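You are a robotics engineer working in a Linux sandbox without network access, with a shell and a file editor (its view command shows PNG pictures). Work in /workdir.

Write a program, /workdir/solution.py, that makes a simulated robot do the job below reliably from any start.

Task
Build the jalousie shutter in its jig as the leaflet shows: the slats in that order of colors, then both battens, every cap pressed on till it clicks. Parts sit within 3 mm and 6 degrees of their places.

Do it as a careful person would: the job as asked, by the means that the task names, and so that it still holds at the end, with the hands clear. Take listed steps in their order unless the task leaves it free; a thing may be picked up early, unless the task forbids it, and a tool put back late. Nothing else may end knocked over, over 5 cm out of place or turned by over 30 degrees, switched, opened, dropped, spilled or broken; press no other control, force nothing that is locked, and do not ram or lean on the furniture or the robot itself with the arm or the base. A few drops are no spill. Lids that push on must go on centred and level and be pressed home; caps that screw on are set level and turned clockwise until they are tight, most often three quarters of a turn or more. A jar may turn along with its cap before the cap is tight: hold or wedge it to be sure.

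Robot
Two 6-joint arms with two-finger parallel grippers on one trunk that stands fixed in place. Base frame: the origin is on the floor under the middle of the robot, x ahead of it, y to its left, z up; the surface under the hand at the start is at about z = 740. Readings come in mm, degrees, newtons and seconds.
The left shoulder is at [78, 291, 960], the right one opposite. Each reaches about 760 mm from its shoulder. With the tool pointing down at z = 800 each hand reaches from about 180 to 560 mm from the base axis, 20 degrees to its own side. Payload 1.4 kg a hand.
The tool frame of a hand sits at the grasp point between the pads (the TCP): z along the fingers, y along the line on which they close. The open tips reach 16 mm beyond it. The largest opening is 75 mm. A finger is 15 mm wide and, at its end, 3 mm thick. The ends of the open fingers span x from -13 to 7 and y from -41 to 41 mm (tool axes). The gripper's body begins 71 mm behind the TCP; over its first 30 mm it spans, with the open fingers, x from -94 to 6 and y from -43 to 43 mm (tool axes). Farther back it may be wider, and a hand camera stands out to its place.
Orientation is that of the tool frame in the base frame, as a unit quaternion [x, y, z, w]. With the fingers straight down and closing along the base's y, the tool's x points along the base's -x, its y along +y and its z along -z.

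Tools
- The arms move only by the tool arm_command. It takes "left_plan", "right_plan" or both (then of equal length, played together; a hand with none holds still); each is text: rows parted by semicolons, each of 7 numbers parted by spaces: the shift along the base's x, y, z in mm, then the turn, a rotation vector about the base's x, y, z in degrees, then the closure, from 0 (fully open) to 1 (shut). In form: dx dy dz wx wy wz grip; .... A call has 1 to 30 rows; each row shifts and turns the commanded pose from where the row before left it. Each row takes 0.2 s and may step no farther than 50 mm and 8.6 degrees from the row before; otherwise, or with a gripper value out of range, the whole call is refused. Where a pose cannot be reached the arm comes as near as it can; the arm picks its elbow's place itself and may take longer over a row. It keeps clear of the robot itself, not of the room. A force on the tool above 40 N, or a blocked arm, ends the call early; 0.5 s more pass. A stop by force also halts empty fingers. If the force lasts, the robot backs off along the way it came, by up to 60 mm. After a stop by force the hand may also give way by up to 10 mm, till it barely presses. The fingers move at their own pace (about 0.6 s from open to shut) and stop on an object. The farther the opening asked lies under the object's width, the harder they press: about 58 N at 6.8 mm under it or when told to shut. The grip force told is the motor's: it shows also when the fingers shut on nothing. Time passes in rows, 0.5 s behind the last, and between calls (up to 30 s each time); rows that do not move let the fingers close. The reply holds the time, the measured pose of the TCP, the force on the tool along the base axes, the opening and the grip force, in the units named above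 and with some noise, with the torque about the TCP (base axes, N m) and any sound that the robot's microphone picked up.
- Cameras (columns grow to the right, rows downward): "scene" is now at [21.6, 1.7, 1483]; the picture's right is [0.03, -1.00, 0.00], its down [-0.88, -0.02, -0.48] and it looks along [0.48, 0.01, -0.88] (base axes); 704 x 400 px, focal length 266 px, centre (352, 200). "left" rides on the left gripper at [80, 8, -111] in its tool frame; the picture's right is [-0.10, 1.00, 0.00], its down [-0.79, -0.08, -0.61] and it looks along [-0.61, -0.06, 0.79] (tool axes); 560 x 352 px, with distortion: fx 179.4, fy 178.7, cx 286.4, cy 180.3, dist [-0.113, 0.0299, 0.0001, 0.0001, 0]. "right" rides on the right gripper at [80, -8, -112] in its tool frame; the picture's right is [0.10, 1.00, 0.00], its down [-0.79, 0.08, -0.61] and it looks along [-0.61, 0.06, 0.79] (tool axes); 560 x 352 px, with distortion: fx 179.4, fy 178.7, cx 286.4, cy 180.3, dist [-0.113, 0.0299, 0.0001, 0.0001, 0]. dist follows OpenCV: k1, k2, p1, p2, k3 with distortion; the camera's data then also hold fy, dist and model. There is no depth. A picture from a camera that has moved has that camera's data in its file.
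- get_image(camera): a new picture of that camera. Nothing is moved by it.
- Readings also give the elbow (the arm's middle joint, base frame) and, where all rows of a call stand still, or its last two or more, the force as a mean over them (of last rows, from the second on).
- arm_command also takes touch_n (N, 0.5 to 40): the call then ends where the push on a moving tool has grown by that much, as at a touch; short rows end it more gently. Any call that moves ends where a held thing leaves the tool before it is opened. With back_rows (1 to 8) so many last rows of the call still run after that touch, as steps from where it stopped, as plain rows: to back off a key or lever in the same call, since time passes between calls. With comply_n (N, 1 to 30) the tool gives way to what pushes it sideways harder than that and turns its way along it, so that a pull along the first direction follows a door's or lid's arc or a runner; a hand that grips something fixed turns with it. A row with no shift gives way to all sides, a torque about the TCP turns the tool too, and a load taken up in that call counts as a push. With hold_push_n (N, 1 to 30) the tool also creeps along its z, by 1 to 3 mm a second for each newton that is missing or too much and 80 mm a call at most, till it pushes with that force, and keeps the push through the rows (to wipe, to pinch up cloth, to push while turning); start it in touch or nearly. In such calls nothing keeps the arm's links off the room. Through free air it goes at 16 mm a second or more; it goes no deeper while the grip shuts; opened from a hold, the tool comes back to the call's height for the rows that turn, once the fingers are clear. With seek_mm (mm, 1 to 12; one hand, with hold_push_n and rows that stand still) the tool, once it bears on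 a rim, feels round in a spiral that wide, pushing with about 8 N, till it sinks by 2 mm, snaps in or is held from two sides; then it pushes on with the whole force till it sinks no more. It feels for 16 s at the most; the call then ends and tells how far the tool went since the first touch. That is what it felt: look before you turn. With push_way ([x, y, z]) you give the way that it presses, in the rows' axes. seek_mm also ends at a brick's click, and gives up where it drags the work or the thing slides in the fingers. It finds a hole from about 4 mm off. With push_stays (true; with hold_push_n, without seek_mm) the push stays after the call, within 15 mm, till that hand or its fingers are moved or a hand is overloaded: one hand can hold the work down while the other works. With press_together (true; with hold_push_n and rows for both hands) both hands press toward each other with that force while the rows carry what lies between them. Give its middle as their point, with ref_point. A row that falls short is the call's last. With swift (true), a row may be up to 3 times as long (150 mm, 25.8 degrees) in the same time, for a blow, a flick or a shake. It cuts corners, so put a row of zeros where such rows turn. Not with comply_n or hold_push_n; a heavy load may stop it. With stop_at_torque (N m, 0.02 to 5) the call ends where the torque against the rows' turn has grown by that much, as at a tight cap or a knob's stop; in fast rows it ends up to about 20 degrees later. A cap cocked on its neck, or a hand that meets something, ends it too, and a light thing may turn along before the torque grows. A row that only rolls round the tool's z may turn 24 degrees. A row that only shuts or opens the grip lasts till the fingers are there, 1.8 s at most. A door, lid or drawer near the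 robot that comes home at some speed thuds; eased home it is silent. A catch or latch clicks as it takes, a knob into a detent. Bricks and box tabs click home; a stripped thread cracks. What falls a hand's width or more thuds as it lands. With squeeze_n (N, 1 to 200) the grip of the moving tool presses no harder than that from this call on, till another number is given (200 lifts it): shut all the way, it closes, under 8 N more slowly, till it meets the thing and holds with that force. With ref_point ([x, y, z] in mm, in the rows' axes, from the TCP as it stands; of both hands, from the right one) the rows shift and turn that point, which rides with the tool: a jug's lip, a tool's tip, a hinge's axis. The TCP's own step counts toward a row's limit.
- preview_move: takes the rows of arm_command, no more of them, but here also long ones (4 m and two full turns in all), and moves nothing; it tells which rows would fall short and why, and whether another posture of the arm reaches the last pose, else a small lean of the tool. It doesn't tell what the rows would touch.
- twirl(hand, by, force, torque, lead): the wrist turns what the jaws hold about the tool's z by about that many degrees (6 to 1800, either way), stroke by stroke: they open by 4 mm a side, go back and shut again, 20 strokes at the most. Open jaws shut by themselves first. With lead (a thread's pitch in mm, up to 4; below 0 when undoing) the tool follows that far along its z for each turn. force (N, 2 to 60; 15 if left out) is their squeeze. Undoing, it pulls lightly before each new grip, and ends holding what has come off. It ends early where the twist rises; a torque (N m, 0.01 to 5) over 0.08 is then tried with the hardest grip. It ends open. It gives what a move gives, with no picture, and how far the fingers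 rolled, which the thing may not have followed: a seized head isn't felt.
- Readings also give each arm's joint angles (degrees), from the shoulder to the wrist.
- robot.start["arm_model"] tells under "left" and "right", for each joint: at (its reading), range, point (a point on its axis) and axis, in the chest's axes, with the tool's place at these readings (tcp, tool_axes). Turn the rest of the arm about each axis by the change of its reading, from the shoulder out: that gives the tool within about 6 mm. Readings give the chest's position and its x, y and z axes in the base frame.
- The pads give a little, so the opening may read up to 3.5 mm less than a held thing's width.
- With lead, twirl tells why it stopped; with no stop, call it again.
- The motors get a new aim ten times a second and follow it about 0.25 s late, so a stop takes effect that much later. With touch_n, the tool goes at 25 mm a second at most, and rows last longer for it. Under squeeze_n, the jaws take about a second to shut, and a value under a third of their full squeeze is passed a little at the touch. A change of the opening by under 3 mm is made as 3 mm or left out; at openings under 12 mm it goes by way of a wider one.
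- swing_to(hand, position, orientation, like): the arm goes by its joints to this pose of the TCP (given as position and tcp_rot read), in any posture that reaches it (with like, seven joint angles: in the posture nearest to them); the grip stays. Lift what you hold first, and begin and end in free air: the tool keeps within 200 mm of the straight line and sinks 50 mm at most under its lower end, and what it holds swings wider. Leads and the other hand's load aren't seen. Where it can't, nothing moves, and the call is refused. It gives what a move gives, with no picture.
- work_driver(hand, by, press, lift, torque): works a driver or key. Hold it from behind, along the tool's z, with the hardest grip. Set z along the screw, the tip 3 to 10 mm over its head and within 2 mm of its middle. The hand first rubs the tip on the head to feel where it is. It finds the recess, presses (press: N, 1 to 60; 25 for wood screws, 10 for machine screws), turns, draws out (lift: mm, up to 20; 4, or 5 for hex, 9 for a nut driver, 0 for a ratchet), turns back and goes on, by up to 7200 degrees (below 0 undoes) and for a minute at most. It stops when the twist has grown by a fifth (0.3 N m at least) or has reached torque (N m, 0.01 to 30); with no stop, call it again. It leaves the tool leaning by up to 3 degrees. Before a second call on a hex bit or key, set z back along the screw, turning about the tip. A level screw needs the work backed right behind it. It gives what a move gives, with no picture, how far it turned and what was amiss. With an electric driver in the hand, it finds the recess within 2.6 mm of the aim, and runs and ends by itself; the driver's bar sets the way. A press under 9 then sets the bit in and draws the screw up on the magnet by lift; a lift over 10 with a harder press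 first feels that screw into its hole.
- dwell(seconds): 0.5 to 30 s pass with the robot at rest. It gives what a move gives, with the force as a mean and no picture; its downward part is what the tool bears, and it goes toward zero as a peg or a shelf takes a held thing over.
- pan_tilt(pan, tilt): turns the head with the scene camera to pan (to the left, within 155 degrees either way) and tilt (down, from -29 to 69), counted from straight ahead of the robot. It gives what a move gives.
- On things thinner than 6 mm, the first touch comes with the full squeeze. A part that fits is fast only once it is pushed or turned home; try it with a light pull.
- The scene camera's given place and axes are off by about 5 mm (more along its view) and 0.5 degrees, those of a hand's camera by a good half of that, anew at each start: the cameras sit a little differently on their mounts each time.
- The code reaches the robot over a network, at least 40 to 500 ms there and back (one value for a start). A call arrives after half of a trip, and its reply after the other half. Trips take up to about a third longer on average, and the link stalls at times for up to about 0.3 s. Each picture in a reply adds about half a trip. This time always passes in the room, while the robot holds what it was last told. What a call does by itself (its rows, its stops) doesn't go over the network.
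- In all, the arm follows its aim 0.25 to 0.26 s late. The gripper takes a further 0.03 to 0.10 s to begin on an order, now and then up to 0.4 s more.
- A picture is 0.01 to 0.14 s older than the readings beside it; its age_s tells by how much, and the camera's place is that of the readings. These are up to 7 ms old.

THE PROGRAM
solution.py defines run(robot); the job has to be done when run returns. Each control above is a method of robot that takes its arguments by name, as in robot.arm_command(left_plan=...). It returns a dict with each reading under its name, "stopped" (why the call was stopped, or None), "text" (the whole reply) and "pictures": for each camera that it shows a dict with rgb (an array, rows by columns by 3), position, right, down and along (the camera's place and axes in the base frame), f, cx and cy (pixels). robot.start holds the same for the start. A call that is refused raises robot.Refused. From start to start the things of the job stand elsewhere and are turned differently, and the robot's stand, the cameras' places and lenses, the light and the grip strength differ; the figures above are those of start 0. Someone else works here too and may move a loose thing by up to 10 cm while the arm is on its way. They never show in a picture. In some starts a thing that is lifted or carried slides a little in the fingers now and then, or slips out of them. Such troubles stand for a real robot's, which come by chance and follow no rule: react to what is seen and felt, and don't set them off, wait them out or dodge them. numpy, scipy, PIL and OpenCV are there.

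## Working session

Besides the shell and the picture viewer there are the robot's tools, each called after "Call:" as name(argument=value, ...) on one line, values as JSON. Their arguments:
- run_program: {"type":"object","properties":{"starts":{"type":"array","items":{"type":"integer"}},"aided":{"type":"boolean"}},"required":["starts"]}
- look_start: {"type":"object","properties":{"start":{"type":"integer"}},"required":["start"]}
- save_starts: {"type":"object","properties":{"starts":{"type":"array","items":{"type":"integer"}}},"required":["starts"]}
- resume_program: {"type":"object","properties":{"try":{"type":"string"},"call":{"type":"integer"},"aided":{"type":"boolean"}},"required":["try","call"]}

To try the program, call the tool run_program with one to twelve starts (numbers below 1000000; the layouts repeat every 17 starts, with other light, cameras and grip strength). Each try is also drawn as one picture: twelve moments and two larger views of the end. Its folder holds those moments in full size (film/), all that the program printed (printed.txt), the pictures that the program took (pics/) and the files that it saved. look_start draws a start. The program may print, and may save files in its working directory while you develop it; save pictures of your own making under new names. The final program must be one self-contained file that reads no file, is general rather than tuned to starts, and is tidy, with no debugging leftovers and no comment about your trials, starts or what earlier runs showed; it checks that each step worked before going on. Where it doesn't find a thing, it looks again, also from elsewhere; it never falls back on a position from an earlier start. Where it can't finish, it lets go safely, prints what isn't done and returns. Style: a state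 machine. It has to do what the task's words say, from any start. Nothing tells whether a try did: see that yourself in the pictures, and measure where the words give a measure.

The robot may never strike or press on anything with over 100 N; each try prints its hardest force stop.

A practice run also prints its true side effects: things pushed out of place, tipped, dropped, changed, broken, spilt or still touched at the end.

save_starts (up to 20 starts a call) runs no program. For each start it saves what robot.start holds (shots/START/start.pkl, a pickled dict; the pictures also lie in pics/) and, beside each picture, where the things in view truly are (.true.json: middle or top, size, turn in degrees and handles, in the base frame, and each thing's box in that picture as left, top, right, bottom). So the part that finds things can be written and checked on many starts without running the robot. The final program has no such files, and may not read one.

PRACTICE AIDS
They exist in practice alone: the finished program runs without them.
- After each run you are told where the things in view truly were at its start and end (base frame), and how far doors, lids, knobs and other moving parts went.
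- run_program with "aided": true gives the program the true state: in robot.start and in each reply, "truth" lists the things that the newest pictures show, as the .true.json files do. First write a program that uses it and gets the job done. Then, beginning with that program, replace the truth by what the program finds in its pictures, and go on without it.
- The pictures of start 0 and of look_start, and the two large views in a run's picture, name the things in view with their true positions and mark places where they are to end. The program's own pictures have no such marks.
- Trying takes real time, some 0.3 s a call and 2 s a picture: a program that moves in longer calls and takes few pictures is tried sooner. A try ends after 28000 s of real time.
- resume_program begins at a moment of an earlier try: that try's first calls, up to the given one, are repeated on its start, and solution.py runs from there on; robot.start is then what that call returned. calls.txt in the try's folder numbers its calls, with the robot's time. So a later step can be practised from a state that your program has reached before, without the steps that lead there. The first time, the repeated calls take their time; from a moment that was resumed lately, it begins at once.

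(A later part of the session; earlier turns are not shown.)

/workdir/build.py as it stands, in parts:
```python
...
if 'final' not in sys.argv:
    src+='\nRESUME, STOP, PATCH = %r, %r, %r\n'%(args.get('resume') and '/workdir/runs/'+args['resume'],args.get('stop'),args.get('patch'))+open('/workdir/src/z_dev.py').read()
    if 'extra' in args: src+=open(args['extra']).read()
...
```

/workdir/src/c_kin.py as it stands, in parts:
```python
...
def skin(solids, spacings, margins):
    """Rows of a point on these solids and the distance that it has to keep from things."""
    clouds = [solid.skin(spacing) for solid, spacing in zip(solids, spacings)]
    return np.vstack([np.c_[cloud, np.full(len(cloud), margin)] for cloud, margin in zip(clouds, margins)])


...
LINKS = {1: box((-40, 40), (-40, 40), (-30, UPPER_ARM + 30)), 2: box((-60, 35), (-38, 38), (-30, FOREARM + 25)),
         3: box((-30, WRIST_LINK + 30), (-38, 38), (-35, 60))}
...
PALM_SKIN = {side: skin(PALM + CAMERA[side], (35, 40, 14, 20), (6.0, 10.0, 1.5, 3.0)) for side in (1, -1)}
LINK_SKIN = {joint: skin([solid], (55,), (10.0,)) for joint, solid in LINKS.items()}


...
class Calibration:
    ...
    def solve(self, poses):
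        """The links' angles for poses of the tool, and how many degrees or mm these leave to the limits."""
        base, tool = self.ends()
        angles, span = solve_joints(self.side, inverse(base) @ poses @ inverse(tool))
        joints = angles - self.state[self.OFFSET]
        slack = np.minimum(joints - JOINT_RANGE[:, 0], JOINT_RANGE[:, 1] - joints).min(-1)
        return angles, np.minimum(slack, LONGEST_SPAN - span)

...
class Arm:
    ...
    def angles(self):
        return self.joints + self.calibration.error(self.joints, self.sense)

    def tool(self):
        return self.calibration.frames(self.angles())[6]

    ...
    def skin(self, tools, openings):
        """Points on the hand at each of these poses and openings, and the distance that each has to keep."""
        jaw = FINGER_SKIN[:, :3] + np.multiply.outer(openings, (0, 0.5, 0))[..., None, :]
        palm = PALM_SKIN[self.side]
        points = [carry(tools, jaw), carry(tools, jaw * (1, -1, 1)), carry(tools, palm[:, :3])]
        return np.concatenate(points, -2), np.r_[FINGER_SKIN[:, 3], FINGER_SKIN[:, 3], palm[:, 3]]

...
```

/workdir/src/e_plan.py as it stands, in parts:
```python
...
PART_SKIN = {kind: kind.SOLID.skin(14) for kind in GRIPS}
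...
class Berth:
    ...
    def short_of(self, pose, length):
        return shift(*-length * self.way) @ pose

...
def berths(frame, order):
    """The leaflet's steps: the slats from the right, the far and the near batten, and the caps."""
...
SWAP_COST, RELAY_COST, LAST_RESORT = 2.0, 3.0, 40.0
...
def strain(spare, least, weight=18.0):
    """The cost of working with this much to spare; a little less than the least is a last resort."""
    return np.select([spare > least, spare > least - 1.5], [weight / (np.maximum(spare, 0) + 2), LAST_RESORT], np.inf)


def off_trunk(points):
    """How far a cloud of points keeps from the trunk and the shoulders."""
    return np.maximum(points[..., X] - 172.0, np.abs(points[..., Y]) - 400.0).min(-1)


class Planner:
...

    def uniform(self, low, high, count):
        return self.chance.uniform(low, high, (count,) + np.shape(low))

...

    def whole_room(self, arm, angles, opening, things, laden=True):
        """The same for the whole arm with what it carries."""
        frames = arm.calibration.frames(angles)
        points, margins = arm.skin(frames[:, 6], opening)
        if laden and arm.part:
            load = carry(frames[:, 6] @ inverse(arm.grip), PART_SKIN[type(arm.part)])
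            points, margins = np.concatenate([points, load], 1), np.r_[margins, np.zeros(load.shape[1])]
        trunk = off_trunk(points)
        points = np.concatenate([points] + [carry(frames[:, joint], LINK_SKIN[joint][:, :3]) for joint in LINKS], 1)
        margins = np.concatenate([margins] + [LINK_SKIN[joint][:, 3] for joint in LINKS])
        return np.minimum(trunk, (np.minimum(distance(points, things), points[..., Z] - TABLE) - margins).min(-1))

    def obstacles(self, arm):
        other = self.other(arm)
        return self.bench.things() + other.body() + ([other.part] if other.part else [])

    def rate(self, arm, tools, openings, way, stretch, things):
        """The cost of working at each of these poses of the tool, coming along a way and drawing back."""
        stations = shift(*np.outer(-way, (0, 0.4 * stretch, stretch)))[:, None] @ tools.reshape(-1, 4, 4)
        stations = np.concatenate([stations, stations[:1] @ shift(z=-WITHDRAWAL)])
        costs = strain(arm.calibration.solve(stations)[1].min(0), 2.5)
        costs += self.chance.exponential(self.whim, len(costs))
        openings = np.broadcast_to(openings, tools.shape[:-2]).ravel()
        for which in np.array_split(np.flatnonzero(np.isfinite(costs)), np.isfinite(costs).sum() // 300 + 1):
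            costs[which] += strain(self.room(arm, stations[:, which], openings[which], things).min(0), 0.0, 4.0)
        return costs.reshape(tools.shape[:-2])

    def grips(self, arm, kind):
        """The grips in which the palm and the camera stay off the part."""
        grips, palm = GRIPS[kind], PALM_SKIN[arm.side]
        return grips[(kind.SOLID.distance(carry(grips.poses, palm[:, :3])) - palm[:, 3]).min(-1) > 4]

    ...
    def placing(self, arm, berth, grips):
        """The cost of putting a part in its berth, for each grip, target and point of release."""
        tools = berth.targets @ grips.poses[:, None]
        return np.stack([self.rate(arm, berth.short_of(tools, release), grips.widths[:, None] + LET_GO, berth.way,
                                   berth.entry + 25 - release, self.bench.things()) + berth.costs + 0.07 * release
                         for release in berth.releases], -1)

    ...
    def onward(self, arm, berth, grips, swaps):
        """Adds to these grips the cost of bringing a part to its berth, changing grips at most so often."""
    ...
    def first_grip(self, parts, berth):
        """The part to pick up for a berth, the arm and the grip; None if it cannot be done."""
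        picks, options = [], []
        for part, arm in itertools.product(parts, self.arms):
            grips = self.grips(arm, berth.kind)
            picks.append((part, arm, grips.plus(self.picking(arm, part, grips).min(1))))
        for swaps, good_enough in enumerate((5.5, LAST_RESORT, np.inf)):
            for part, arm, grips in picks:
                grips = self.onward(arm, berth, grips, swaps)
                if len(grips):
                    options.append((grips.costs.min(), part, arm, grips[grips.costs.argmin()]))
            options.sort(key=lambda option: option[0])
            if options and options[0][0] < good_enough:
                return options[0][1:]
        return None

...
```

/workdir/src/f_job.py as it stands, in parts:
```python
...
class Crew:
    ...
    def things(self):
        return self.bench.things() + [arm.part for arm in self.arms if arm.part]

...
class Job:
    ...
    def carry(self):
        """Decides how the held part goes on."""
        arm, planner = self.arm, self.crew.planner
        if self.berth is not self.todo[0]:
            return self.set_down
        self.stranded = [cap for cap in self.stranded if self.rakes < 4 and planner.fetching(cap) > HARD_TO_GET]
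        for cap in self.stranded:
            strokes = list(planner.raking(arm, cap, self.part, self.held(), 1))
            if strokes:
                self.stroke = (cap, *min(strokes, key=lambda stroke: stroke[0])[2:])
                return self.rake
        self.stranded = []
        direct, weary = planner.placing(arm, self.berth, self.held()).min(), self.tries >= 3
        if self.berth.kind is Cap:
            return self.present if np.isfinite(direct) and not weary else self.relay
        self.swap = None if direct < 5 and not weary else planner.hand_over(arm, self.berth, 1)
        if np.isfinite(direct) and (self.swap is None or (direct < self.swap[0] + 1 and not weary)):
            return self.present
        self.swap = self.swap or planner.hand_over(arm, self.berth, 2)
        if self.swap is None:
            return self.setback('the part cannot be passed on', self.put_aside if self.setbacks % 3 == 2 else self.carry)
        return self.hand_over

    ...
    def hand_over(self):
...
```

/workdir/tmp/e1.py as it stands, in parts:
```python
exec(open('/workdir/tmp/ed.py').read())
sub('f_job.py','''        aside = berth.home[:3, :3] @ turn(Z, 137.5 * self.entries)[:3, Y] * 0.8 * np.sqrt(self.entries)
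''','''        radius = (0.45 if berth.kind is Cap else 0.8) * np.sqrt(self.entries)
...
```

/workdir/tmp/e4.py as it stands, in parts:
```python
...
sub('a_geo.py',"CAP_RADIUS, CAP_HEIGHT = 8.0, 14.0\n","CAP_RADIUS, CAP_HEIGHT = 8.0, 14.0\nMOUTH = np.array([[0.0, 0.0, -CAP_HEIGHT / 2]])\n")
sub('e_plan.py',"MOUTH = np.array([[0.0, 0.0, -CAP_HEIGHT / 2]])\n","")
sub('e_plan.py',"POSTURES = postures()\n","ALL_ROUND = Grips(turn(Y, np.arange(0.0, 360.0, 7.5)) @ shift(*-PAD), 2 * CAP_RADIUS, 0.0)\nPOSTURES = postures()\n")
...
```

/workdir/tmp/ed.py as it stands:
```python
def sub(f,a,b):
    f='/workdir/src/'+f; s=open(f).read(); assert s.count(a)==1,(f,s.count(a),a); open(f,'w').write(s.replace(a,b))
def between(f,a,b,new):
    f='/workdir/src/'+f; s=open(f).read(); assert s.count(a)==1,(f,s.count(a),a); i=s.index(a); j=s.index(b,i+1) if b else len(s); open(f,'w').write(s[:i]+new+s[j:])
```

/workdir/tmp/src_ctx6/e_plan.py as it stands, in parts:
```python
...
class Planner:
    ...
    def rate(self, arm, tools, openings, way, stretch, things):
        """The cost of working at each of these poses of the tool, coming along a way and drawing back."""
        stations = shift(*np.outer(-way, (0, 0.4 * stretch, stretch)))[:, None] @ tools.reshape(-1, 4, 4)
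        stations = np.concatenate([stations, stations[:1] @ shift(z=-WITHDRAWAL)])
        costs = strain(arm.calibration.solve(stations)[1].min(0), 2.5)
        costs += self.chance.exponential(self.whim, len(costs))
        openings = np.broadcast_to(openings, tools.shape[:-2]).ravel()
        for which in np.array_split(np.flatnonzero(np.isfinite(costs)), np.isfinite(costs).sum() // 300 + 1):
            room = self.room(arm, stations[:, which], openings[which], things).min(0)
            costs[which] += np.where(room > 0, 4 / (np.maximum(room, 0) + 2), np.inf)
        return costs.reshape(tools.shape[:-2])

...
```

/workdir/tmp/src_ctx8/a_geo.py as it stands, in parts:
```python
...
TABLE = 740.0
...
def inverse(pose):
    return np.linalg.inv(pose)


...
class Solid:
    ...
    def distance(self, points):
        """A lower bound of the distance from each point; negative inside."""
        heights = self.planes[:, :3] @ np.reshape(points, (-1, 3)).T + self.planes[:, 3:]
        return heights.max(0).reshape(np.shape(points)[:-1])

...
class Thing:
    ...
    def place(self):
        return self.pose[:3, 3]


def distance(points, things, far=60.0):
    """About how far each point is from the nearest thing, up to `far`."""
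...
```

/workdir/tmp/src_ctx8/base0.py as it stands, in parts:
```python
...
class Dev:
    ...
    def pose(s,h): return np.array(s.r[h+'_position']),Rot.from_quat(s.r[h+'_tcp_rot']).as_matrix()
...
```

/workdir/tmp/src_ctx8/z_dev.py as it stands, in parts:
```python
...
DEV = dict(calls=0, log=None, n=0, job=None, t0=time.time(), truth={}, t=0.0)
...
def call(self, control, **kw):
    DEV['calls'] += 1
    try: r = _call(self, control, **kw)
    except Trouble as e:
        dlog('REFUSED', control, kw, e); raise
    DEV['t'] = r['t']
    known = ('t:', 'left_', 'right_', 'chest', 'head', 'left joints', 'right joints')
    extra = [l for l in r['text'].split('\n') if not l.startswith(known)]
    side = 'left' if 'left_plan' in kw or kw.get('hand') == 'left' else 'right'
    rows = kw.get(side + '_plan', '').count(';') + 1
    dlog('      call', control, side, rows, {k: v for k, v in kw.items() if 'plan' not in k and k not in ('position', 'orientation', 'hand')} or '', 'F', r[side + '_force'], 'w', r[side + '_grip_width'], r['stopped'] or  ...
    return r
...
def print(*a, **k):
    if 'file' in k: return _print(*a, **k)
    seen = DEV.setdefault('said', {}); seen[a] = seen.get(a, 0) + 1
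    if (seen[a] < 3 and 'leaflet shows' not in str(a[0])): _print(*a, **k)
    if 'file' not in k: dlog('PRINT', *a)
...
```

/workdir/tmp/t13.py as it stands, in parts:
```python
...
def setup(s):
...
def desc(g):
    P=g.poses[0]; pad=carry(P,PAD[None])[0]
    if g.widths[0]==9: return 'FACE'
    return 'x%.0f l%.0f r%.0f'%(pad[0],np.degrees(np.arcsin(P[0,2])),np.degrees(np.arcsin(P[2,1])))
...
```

```bash
cd /workdir; cp -r src tmp/src_027b; cat > tmp/e2.py <<'EOF'
exec(open('/workdir/tmp/ed.py').read())
sub('c_kin.py','''LINK_SKIN = {joint: skin([solid], (55,), (10.0,)) for joint, solid in LINKS.items()}
''','''LINK_SKIN, LINK_MARGIN = {joint: solid.skin(55 if joint == 1 else 32) for joint, solid in LINKS.items()}, 10.0
''')
between('e_plan.py','''    def whole_room(''','''    def obstacles(''','''    def link_room(self, arm, angles, things):
        """The same for the arm's links at each of these angles."""
        frames = arm.calibration.frames(angles)
        points = np.concatenate([carry(frames[:, joint], cloud) for joint, cloud in LINK_SKIN.items()], 1)
        return np.minimum(distance(points, things), points[..., Z] - TABLE).min(-1) - LINK_MARGIN

    def whole_room(self, arm, angles, opening, things, laden=True):
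        """The same for the whole arm with what it carries."""
        tools = arm.calibration.frames(angles)[:, 6]
        points, margins = arm.skin(tools, opening)
        if laden and arm.part:
            load = carry(tools @ inverse(arm.grip), PART_SKIN[type(arm.part)])
            points, margins = np.concatenate([points, load], 1), np.r_[margins, np.zeros(load.shape[1])]
        room = (np.minimum(distance(points, things), points[..., Z] - TABLE) - margins).min(-1)
        return np.min([room, off_trunk(points), self.link_room(arm, angles, things)], 0)

''')
sub('e_plan.py','''        costs = strain(arm.calibration.solve(stations)[1].min(0), 2.5)
        costs += self.chance.exponential(self.whim, len(costs))
''','''        angles, slack = arm.calibration.solve(stations)
        costs = strain(slack.min(0), 2.5) + self.chance.exponential(self.whim, slack.shape[1])
''')
sub('e_plan.py','''            costs[which] += strain(self.room(arm, stations[:, which], openings[which], things).min(0), 0.0, 4.0)
''','''            room = self.room(arm, stations[:, which], openings[which], things).min(0)
            costs[which] += strain(np.minimum(room, self.link_room(arm, angles[0, which], things)), 0.0, 4.0)
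''')
EOF
cd tmp; (OMP_NUM_THREADS=1 python3 t13.py 3 5 7 9 15 16 > before.txt 2>&1 &) ; sleep 3; python3 e2.py; OMP_NUM_THREADS=1 python3 t13.py 3 5 7 9 15 16 > after.txt 2>&1; sleep 5; cat before.txt after.txt
```

```text
== 3 [595. 130.] SSSSSSBBCCCC | 2 FETCH(5.1 [ 774. -265.]) aw[[768.0, -176.0]] RAKE(8.0 [-65.  63.] f0.9 -> r678) R x-60 l48 r0 ->L FACE p3.5@12 | 3 R x-40 l48 r0 p1.5@5 | 4 L x0 l51 r0 p1.6@0 | 3 L x0 l40 r0 p1.3@0 | 2 R x0 l30 r0 p1.1@0 | 6 R x0 l53 r0 p3.4@0 7s
== 5 [595.  30.] SSSSSSBBCCCC | 10 R x0 l24 r0 ->L FACE p3.1@12 | 2 R x-20 l40 r0 p1.3@5 | 3 R x0 l48 r0 p1.3@0 | 7 R x0 l20 r0 pinf@0 | 2 R x0 l25 r0 p1.1@0 | 3 R x0 l45 r0 p1.2@0 3s
== 7 [595. -70.] SSSSSSBBCCCC | 3 aw[[796.0, -322.0]] RAKE(15.4 [-53.  78.] f1.6 -> r693) R x-100 l48 r0 ->L FACE p3.1@12 | 2 R x0 l24 r0 p1.4@5 | 3 R x0 l45 r0 p1.1@0 | 6 R x0 l50 r0 p3.9@0 | 2 R x0 l30 r0 p1.0@0 | 5 R x0 l54 r0 p1.1@0 5s
== 9 [645. -20.] SSSSSSBBCCCC | 10 L x0 l24 r0 ->R FACE p3.5@12 | 3 R x-20 l48 r0 p1.6@5 | 4 R x0 l53 r0 p1.8@0 | 10 R x0 l15 r0 pinf@0 | 2 R x0 l25 r0 p1.1@0 | 5 R x0 l54 r0 p1.1@0 2s
== 15 [595.  30.] SSSSSSBBCCCC | 10 R x0 l24 r0 ->L FACE p3.5@12 | 2 R x-20 l40 r0 p1.3@5 | 3 R x0 l48 r0 p1.3@0 | 3 L x0 l45 r0 p1.2@0 | 2 R x0 l20 r0 p1.1@0 | 3 R x0 l45 r0 p1.2@0 4s
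== 16 [595.  30.] SSSSSSBBCCCC | 10 R x0 l16 r0 ->L FACE p3.1@12 | 3 R x-40 l48 r0 p1.3@5 | 3 R x0 l48 r0 p1.3@0 | 3 L x0 l45 r0 p1.2@0 | 2 R x0 l20 r0 p1.1@0 | 3 R x0 l40 r0 p1.6@0 3s
== 3 [595. 130.] SSSSSSBBCCCC | 2 FETCH(5.1 [ 774. -265.]) aw[[768.0, -176.0]] RAKE(8.0 [-65.  63.] f0.9 -> r678) R x-60 l48 r0 ->L x40 l-32 r0 ->R FACE p3.0@12 | 3 R x-40 l48 r0 p1.5@5 | 4 L x0 l51 r0 p1.6@0 | 3 L x0 l40 r0 p1.3@0 | 2 R x0 l30 r0 p1.1@0 | 6 R x0 l53 r0 p3.4@0 8s
== 5 [595.  30.] SSSSSSBBCCCC | 13 L x-100 l40 r0 ->R FACE p3.1@12 | 2 R x-20 l40 r0 p1.3@5 | 3 R x0 l48 r0 p1.3@0 | 7 R x0 l20 r0 pinf@0 | 2 R x0 l25 r0 p1.1@0 | 3 R x0 l45 r0 p1.2@0 3s
== 7 [595. -70.] SSSSSSBBCCCC | 3 aw[[796.0, -322.0]] RAKE(15.4 [-53.  78.] f1.6 -> r693) R x-100 l48 r0 ->L FACE ->R FACE p3.3@12 | 2 R x0 l24 r0 p1.4@5 | 3 R x0 l45 r0 p1.1@0 | 6 R x0 l50 r0 p3.9@0 | 2 R x0 l30 r0 p1.0@0 | 5 R x0 l54 r0 p1.1@0 5s
== 9 [645. -20.] SSSSSSBBCCCC | 10 L x0 l24 r0 ->R FACE p3.5@12 | 3 R x-20 l48 r0 p1.6@5 | 4 R x0 l53 r0 p1.8@0 | 10 R x0 l15 r0 pinf@0 | 2 R x0 l25 r0 p1.1@0 | 5 R x0 l54 r0 p1.1@0 3s
== 15 [595.  30.] SSSSSSBBCCCC | 14 R x-40 l32 r0 ->L x20 l24 r0 ->R FACE p3.1@12 | 2 R x-20 l40 r0 p1.3@5 | 3 R x0 l48 r0 p1.3@0 | 3 L x0 l45 r0 p1.2@0 | 2 R x0 l20 r0 p1.1@0 | 3 R x0 l45 r0 p1.2@0 6s
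== 16 [595.  30.] SSSSSSBBCCCC | 14 R x-20 l24 r0 ->L x20 l24 r0 ->R FACE p3.1@12 | 3 R x-40 l48 r0 p1.3@5 | 3 R x0 l48 r0 p1.3@0 | 3 L x0 l45 r0 p1.2@0 | 2 R x0 l20 r0 p1.1@0 | 3 R x0 l40 r0 p1.6@0 4s
```

```bash
cd /workdir/tmp; cat > t63.py <<'EOF'
from t13 import *
np.set_printoptions(precision=1,suppress=True,linewidth=200)
for s in map(int,sys.argv[1:]):
    b,arms,pl,order=setup(s); todo=berths(b.frame,order)
    for berth in todo[:6]:
        p=[p for p in b.loose if p.colour==berth.colour][0]; p.pose=berth.home; b.loose.remove(p); b.fitted.append(p)
    berth=todo[6]; F=inverse(b.frame.pose)
    bats=[p for p in b.loose if isinstance(p,Batten)]
    print('==',s,b.frame.place()[:2],'battens',[(carry(F,p.place()[None])[0][:2].round().tolist(),round(np.degrees(np.arctan2(p.pose[1,0],p.pose[0,0])))%180) for p in bats],'holder',np.mean([carry(F,h.place()[None])[0] for h in b.holders],0)[:2].round())
    keep=pl.link_room
    for arm in arms:
        g=pl.grips(arm,Batten); pl.link_room=lambda a,an,t: np.full(len(an),50.)
        c=pl.placing(arm,berth,g); pl.link_room=keep
        out=[]
        for i,t in zip(*np.nonzero(np.isfinite(c.min(2)))):
            r=c[i,t].argmin(); tool=berth.short_of(berth.targets[t]@g.poses[i],berth.releases[r]); an=arm.calibration.solve(tool[None])[0]
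            rooms=[keep(arm,an,b.things(x))[0]+10 for x in bats]
            out.append((desc(g[i]),round(np.degrees(np.arctan2(tool[1,2],tool[0,2]))),berth.releases[r],round(c[i,t,r]+g.costs[i],1),np.round(rooms).astype(int).tolist()))
        print(' ',arm.name,sorted(set(map(str,out)))[:14])
EOF
OMP_NUM_THREADS=1 python3 t63.py 3 4 5 7 9 15 16 | sed "s/np.float64//g; s/[\"'()]//g; s/\], /]; /g; s/,//g"
```

```text
== 3 [595. 130.] battens [[32.0 -206.0]; 3 [-62.0 -290.0]; 178] holder [-135.  335.]
  left [FACE -42 12 6.5 [-1 -1]; FACE -50 12 6.6 [7 7]; FACE -58 12 8.0 [7 7]]
  right [FACE 42 12 6.6 [12 21]; FACE 50 12 6.0 [12 21]; FACE 58 12 6.9 [12 20]; FACE 66 12 44.6 [13 19]; FACE 74 12 6.6 [12 21]; FACE 82 12 7.4 [11 20]]
== 4 [595. 130.] battens [[-167.0 -261.0]; 178 [-213.0 -439.0]; 1] holder [-133.  344.]
  left [FACE -42 12 6.6 [-1 -1]; FACE -50 12 6.6 [6 6]; FACE -58 12 8.0 [7 7]]
  right [FACE 42 12 6.6 [17 12]; FACE 50 12 6.1 [21 12]; FACE 58 12 6.8 [15 12]; FACE 66 12 44.6 [22 13]; FACE 74 12 6.6 [17 12]; FACE 82 12 7.3 [18 12]]
== 5 [595.  30.] battens [[102.0 -316.0]; 5 [-47.0 -205.0]; 170] holder [-100.  353.]
  left [FACE -50 12 6.1 [-1 -1]; FACE -58 12 6.5 [-2 -2]]
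  right [FACE 42 12 6.7 [22 20]; FACE 50 12 6.1 [21 20]; FACE 58 12 6.2 [21 12]; FACE 66 10 45.4 [19 10]; FACE 66 12 44.8 [20 20]; FACE 74 12 7.6 [22 20]]
== 7 [595. -70.] battens [[-10.0 -247.0]; 175 [-157.0 -378.0]; 171] holder [-162.  326.]
  left [FACE -41 12 6.7 [0 0]; FACE -49 12 6.1 [6 6]; FACE -57 12 6.1 [6 6]; FACE -65 12 44.8 [1 1]; FACE -65 12 45.4 [16 16]; FACE -73 12 6.9 [0 0]; FACE -81 12 45.4 [6 6]]
  right [FACE 43 12 6.6 [22 13]; FACE 51 12 6.3 [21 12]; FACE 59 12 6.9 [21 12]; FACE 67 12 46.7 [22 13]]
== 9 [645. -20.] battens [[52.0 -273.0]; 6 [-190.0 -34.0]; 87] holder [-161.  303.]
  left [FACE -43 12 6.8 [7 7]; FACE -67 12 44.9 [-1 -1]; FACE -75 12 8.2 [6 6]]
  right [FACE 41 12 6.5 [20 11]; FACE 49 12 45.4 [21 12]; FACE 65 12 45.2 [18 12]; FACE 73 12 45.6 [21 12]]
== 15 [595.  30.] battens [[45.0 -278.0]; 2 [-6.0 -211.0]; 3] holder [-79. 351.]
  left [FACE -58 12 6.5 [-2 -2]]
  right [FACE 42 12 6.7 [22 13]; FACE 50 12 6.1 [21 12]; FACE 58 12 6.2 [21 12]; FACE 66 10 45.4 [19 10]; FACE 66 12 44.8 [19 16]; FACE 74 12 7.6 [22 13]]
== 16 [595.  30.] battens [[150.0 -223.0]; 179 [-45.0 -324.0]; 7] holder [-129.  338.]
  left [FACE -42 12 6.7 [0 0]; FACE -50 12 6.1 [1 1]; FACE -58 12 6.5 [7 7]; FACE -66 12 45.4 [1 1]]
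  right [FACE 42 12 6.7 [13 19]; FACE 50 12 6.1 [12 21]; FACE 58 12 6.2 [12 21]; FACE 66 12 44.8 [14 19]; FACE 66 12 45.4 [12 21]; FACE 74 12 7.7 [13 21]]
```

```bash
cd /workdir; cat > tmp/e3.py <<'EOF'
exec(open('/workdir/tmp/ed.py').read())
sub('c_kin.py','''LINK_SKIN, LINK_MARGIN = {joint: solid.skin(55 if joint == 1 else 32) for joint, solid in LINKS.items()}, 10.0
''','''LINK_SKIN = {joint: solid.skin(55 if joint == 1 else 32) for joint, solid in LINKS.items()}
''')
sub('e_plan.py','''        """The same for the arm's links at each of these angles."""''','''        """How far the arm's links keep from things and from the table at each of these angles."""''')
sub('e_plan.py','''.min(-1) - LINK_MARGIN''','''.min(-1)''')
sub('e_plan.py','''        """The same for the whole arm with what it carries."""''','''        """How much room the whole arm, with what it carries, has to spare at each of these angles."""''')
sub('e_plan.py','''self.link_room(arm, angles, things)], 0)''','''self.link_room(arm, angles, things) - 10], 0)''')
sub('e_plan.py','''            room = self.room(arm, stations[:, which], openings[which], things).min(0)
            costs[which] += strain(np.minimum(room, self.link_room(arm, angles[0, which], things)), 0.0, 4.0)
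''','''            costs[which] += strain(self.room(arm, stations[:, which], openings[which], things).min(0), 0.0, 4.0)
            costs[which] += strain(self.link_room(arm, angles[0, which], things) - 7.5, 0.0, 10.0)
''')
sub('e_plan.py','''                grips = self.onward(arm, berth, grips, swaps)
                if len(grips):''','''                grips = self.without(part).onward(arm, berth, grips, swaps)
                if len(grips):''')
sub('e_plan.py','''    def uniform(self, low, high, count):''','''    def without(self, part):
        """A planner for the time when a part has been picked up."""
        planner = copy.copy(self)
        planner.bench = copy.copy(self.bench)
        planner.bench.loose = [other for other in self.bench.loose if other is not part]
        return planner

    def uniform(self, low, high, count):''')
EOF
cd tmp; python3 e3.py; (OMP_NUM_THREADS=1 python3 t13.py 0 1 2 3 4 5 6 7 > a1.txt 2>&1 &) ; OMP_NUM_THREADS=1 python3 t13.py 8 9 10 11 12 13 14 15 16 > a2.txt 2>&1; sleep 8; cat a1.txt a2.txt | cut -d'|' -f1-3 | cut -c1-230; cat ../src/d_survey.py
```

```text
== 0 [545.  80.] SSSSSSBBCCCC | 9 R x-40 l32 r0 ->L x60 l-48 r15 p2.1@2 | 2 R x-20 l32 r0 p1.5@5 
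== 1 [545. 180.] SSSSSSBBCCCC | 9 R x-40 l32 r0 ->L x20 l32 r-15 p2.3@2 | 3 R x-20 l48 r0 p1.6@5 
== 2 [545.  80.] SSSSSSBBCCCC | 9 R x40 l24 r0 ->L x-20 l40 r-15 p2.4@2 | 3 R x-20 l40 r0 p1.4@5 
== 3 [595. 130.] SSSSSSBBCCCC | 2 FETCH(5.3 [ 774. -265.]) aw[[768.0, -176.0]] RAKE(8.9 [-65.  63.] f1.1 -> r678) R x-60 l48 r0 ->L FACE ->R FACE p3.7@12 | 4 R x-40 l48 r0 p1.7@5 
== 4 [595. 130.] SSSSSSBBCCCCC | 11 L x0 l32 r0 ->R FACE p3.7@12 | 7 R x40 l8 r0 ->L x-20 l40 r0 p1.5@5 
== 5 [595.  30.] SSSSSSBBCCCC | 14 L x-100 l40 r0 ->R FACE p3.9@12 | 3 R x-20 l40 r0 p1.5@5 
== 6 [545. -20.] SSSSSSBBCCCC | 10 FETCH(2.2 [ 719. -121.]) R x-40 l24 r0 ->L x60 l-56 r15 p2.2@2 | 2 R x0 l24 r0 p1.5@5 
== 7 [595. -70.] SSSSSSBBCCCC | 3 aw[[796.0, -322.0]] RAKE(16.4 [-53.  78.] f1.8 -> r693) R x-100 l48 r0 ->L FACE ->R FACE p4.0@12 | 2 R x0 l24 r0 p1.6@5 
== 8 [545.  80.] SSSSSSBBCCCC | 9 R x-40 l40 r0 ->L x60 l-40 r15 p2.1@2 | 3 R x-20 l40 r0 p1.4@5 
== 9 [645. -20.] SSSSSSBBCCCC | 12 L x-20 l24 r0 ->R FACE p5.2@12 | 3 R x-20 l48 r0 p1.7@5 
== 10 [545.  80.] SSSSSSBBCCCCC | 9 R x20 l16 r0 ->L x-40 l40 r-15 p2.4@10 | 3 R x-20 l40 r0 p1.4@5 
== 11 [545. 180.] SSSSSSBBCCCCC | 9 R x40 l24 r0 ->L x-20 l32 r-15 p2.2@2 | 5 R x-100 l40 r0 p1.5@5 
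== 12 [545.  30.] SSSSSSBBCCCCC | 9 aw[[479.0, 191.0]] R x0 l24 r0 ->L x-60 l40 r-15 p2.3@2 | 2 aw[[479.0, 191.0]] R x0 l24 r0 p1.5@5 
== 13 [545.  80.] SSSSSSBBCCCCC | 9 R x40 l16 r0 ->L x-40 l40 r-15 p2.3@10 | 2 R x-20 l32 r0 p1.5@5 
== 14 [545.  80.] SSSSSSBBCCCC | 9 R x-40 l16 r0 ->L x20 l-48 r-15 p2.2@2 | 3 R x-20 l32 r0 p1.5@5 
== 15 [595.  30.] SSSSSSBBCCCC | 15 R x-40 l32 r0 ->L x20 l24 r0 ->R FACE p3.8@12 | 3 R x-20 l40 r0 p1.5@5 
== 16 [595.  30.] SSSSSSBBCCCC | 15 R x20 l24 r0 ->L FACE ->R FACE p3.8@12 | 3 R x-40 l48 r0 p1.5@5 


# ---------------------------------------------------------------- finding things

BENCH = np.array([[-380.0, -595.0], [450.0, 595.0]])
STRIPE = 10.7


def find_frame(view):
    frame = Frame(shift(560.0, 50.0, TABLE))
    sweep(view, frame, [], 260, 6.5, np.arange(-30, 31, 5))
    sweep(view, frame, [], 8, 2, np.arange(-4, 5))
    if Fit(frame, [(view, frame)], [], spread(frame, (3, 3, 1e-3, 1e-3, 1e-3, 1))).share < 0.5:
        raise Trouble('the frame is not in sight')
    return frame


def coverage(view, slat, things):
    """How much of a standing slat's upper part shows its colour."""
    points = carry(slat.pose, grid(np.linspace(-68, 68, 12), (0,), (15, 21)))
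    points = points[view.shows(points, things)]
    return np.minimum(sample(view.shade(slat.colour), view.project(points)), 1).mean() if len(points) > 6 else 0.0


class Bench:
    """All that stands on the table."""

    def __init__(self, view):
        self.frame = find_frame(view)
        self.pins, self.jig = [Pin(self.frame.pose @ shift(x, y)) for x, y in PINS], Jig(self.frame.pose)
        self.next_bench = Thing([box((-100, 700), (BENCH[0, Y] - 700, BENCH[0, Y] - 150), (0, 180))], self.frame.pose)
        self.holders, self.loose, self.fitted, self.mirages = [], [], [], []
        self.leaflet = Leaflet(self.frame.pose @ shift(220.0, 0.0, Leaflet.RAISED) @ turn(Y, Leaflet.LEAN))
        self.steady(view)
        sweep(view, self.leaflet, [self.frame], 130, 5, np.arange(-30, 31, 3), 2.0)
        sweep(view, self.leaflet, [self.frame], 8, 2, np.arange(-3, 4), 2.0)
        fit = Fit(self.leaflet, [(view, self.leaflet)], [self.frame], spread(self.leaflet, (5, 5, 2, 0.5, 1, 2)))
        if fit.share < 0.4:
            raise Trouble('the leaflet is not in sight')

    def fixtures(self):
        return [self.frame, self.jig, self.leaflet, self.next_bench] + self.pins + self.fitted

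    def landmarks(self):
        return [self.frame] + self.pins + [part for part in self.fitted if isinstance(part, Batten)]

    def add_fitted(self, part):
        self.fitted.append(part)
        if isinstance(part, Batten):
            self.frame.marks = self.frame.marks[distance(carry(self.frame.pose, self.frame.marks[:, 0]), [part]) > 1.5]

    def things(self, *without):
        return [thing for thing in self.fixtures() + self.holders + self.loose if thing not in without]

    def steady(self, view):
        """Corrects the pose of the head's camera by what it sees of the frame."""
        pairs = [(view, mark) for mark in self.landmarks()]
        best_fit(view, pairs, self.fixtures(), spread(view, (4, 4, 7, 0.4, 0.4, 0.4)), 0.8, 6)

    def take_stock(self, view):
        """Adds the loose parts that a view shows, and keeps the holder's empty pieces while it has not moved."""
        for find in (self.find_slats, self.find_battens, self.find_caps):
            self.loose += [part for part in find(view) if self.is_new(part)]
        filled = [Holder(part.pose) for part in self.loose if isinstance(part, Slat) and part.stands()]
        if filled and self.in_holder(filled[0]):
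            filled += [piece for piece in self.holders if distance(piece.place() - (0, 0, 20), filled) > 0]
        self.holders = filled or self.holders

    def in_holder(self, slat):
        return any(norm(slat.place() - piece.place()) < 12 for piece in self.holders)

    def is_new(self, part):
        return all(other.colour != part.colour or norm(other.place() - part.place()) > 20 for other in self.loose)

    def is_real(self, part):
        """Tells whether a part could lie there, and has not been looked for there in vain."""
        return (all(norm(part.place() - place) > 12 for place in self.mirages)
                and distance(carry(part.pose, part.SOLID.skin(14)), self.fixtures()).min() > -5)

    def blobs(self, view, colour, height, things):
        """Yields the places, at a height over the table, that each patch of a colour covers."""
        _, labels = cv2.connectedComponents((view.shade(colour) > 0.5).astype(np.uint8))
        rows, columns = np.nonzero(labels)
        places = view.on_level(np.c_[columns, rows], TABLE + height)
        labels = labels[rows, columns] * (view.shows(places, things) & ~hidden(places, view.pose[:3, 3], self.fitted, 5))
        for label in np.unique(labels[labels > 0]):
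            middle = carry(inverse(self.frame.pose), places[labels == label]).mean(0)[:2]
            if (BENCH[0] < middle).all() and (middle < BENCH[1]).all():
                yield places[labels == label]

    def long_blobs(self, view, colour, height):
        """Yields a pose, with its x along the patch, for each patch that is as long as a part."""
        for places in self.blobs(view, colour, height, self.fixtures()):
            if len(places) > 25:
                middle = places.mean(0)
                way = np.linalg.svd(places - middle, full_matrices=False)[2][0]
                ends = np.percentile((places - middle) @ way, (1, 99))
                if ends[1] - ends[0] > 90:
                    yield shift(*middle + way * ends.mean()) @ turn(Z, np.degrees(np.arctan2(way[Y], way[X])))

    def find_battens(self, view):
        found, things = [], self.fixtures()
        for pose in self.long_blobs(view, 'green', BATTEN_HALF[Z]):
            batten = Batten(pose)
            sweep(view, batten, things, 21, 3, np.arange(-6, 7, 2))
            if sweep(view, batten, things, 4, 1, np.arange(-1.5, 2, 0.5)) > 0.55 and self.is_real(batten):
                found.append(batten)
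        return found

    def find_slats(self, view):
        """The slats that stand in their holder, and any that lie flat."""
        candidates, found, things = [], [], self.fixtures()
        for colour in SLAT_COLOURS:
            for pose in self.long_blobs(view, colour, SLAT_STANDS):
                candidates.append(Slat(pose, colour))
            for pose in self.long_blobs(view, colour, SLAT_HALF[Y]):
                candidates.append(Slat(pose @ turn(X, 90.0), colour))
        for slat in candidates:
            sweep(view, slat, things, 40, 4, np.arange(-24, 25, 4))
        scores = np.array([sweep(view, slat, things, 4, 1, np.arange(-3, 4)) for slat in candidates])
        scores += [0.3 * self.in_holder(slat) for slat in candidates]
        for index in np.argsort(-scores)[:(scores > 0.45).sum()]:
            slat = candidates[index]
            behind = view.on_level(view.project(slat.place()[None]), TABLE)
            if self.is_real(slat) and not hidden(behind, view.pose[:3, 3], found, 8)[0]:
                found += [slat] + (self.neighbours(view, slat) if slat.stands() else [])
        return [slat for index, slat in enumerate(found)
                if all(norm(slat.place() - other.place()) > 25 for other in found[:index])]

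    def neighbours(self, view, first):
        """The slats in the other slots of the holder."""
        found, things = [], self.fixtures()
        for slot in range(1 - len(GROOVES), len(GROOVES)):
            pose = first.pose @ shift(y=slot * HOLDER_PITCH)
            slat = max((Slat(pose, colour) for colour in SLAT_COLOURS), key=lambda slat: coverage(view, slat, things))
            if slot and coverage(view, slat, things) > 0.6:
                found.append(slat)
        return found

    def find_caps(self, view):
        """The caps on the table, the clearest first."""
        found, things = [], self.things()
        for places in self.blobs(view, 'brass', CAP_HEIGHT / 2, things):
            if len(places) >= 3 and np.ptp(places, axis=0).max() < 45:
                cap = Cap(shift(*places.mean(0)))
                score = sweep(view, cap, things, 6, 1.5, width=1.5)
                if score > 0.55 and distance(cap.place(), things) > CAP_RADIUS - 2 and self.is_real(cap):
                    found.append((score, cap))
        return [cap for _, cap in sorted(found, key=lambda candidate: -candidate[0])]

    def read_order(self, view):
        """How much the leaflet's view from above speaks for each colour in each groove, counted from the right."""
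        spots = carry(self.leaflet.pose, grid((0,), np.arange(-208.0, -98.0), np.arange(54.0, 72.0, 2)))
        if not view.shows(spots, [self.frame]).all():
            return np.zeros((len(GROOVES), len(SLAT_COLOURS)))
        profile = sample(view.rgb, view.project(spots).reshape(110, -1, 2)).mean(1)
        first = np.convolve(profile.min(1), np.ones(round(len(GROOVES) * STRIPE)), 'valid').argmin()
        red, green, blue = profile[np.round(first + STRIPE * (np.arange(len(GROOVES)) + 0.5)).astype(int)].T
        return np.c_[red - 1.3 * green + 0.3 * blue, 0.7 * (green - blue), 1.2 * (blue - red) + 15]
```

```bash
cd /workdir; cat > tmp/e4.py <<'EOF'
exec(open('/workdir/tmp/ed.py').read())
sub('f_job.py','''        self.swap = self.swap or planner.hand_over(arm, self.berth, 2)
''','''        if self.swap is None or self.swap[0] > LAST_RESORT:
            self.swap = planner.hand_over(arm, self.berth, 2) or self.swap
''')
sub('z_dev.py','''    side = 'left' if 'left_plan' in kw''','''    if any('leant' in l for l in extra): print(DEV['job'].state.__name__, 'LEANT')
    side = 'left' if 'left_plan' in kw''')
EOF
python3 tmp/e4.py; python3 build.py
```

```text
2455 lines
```

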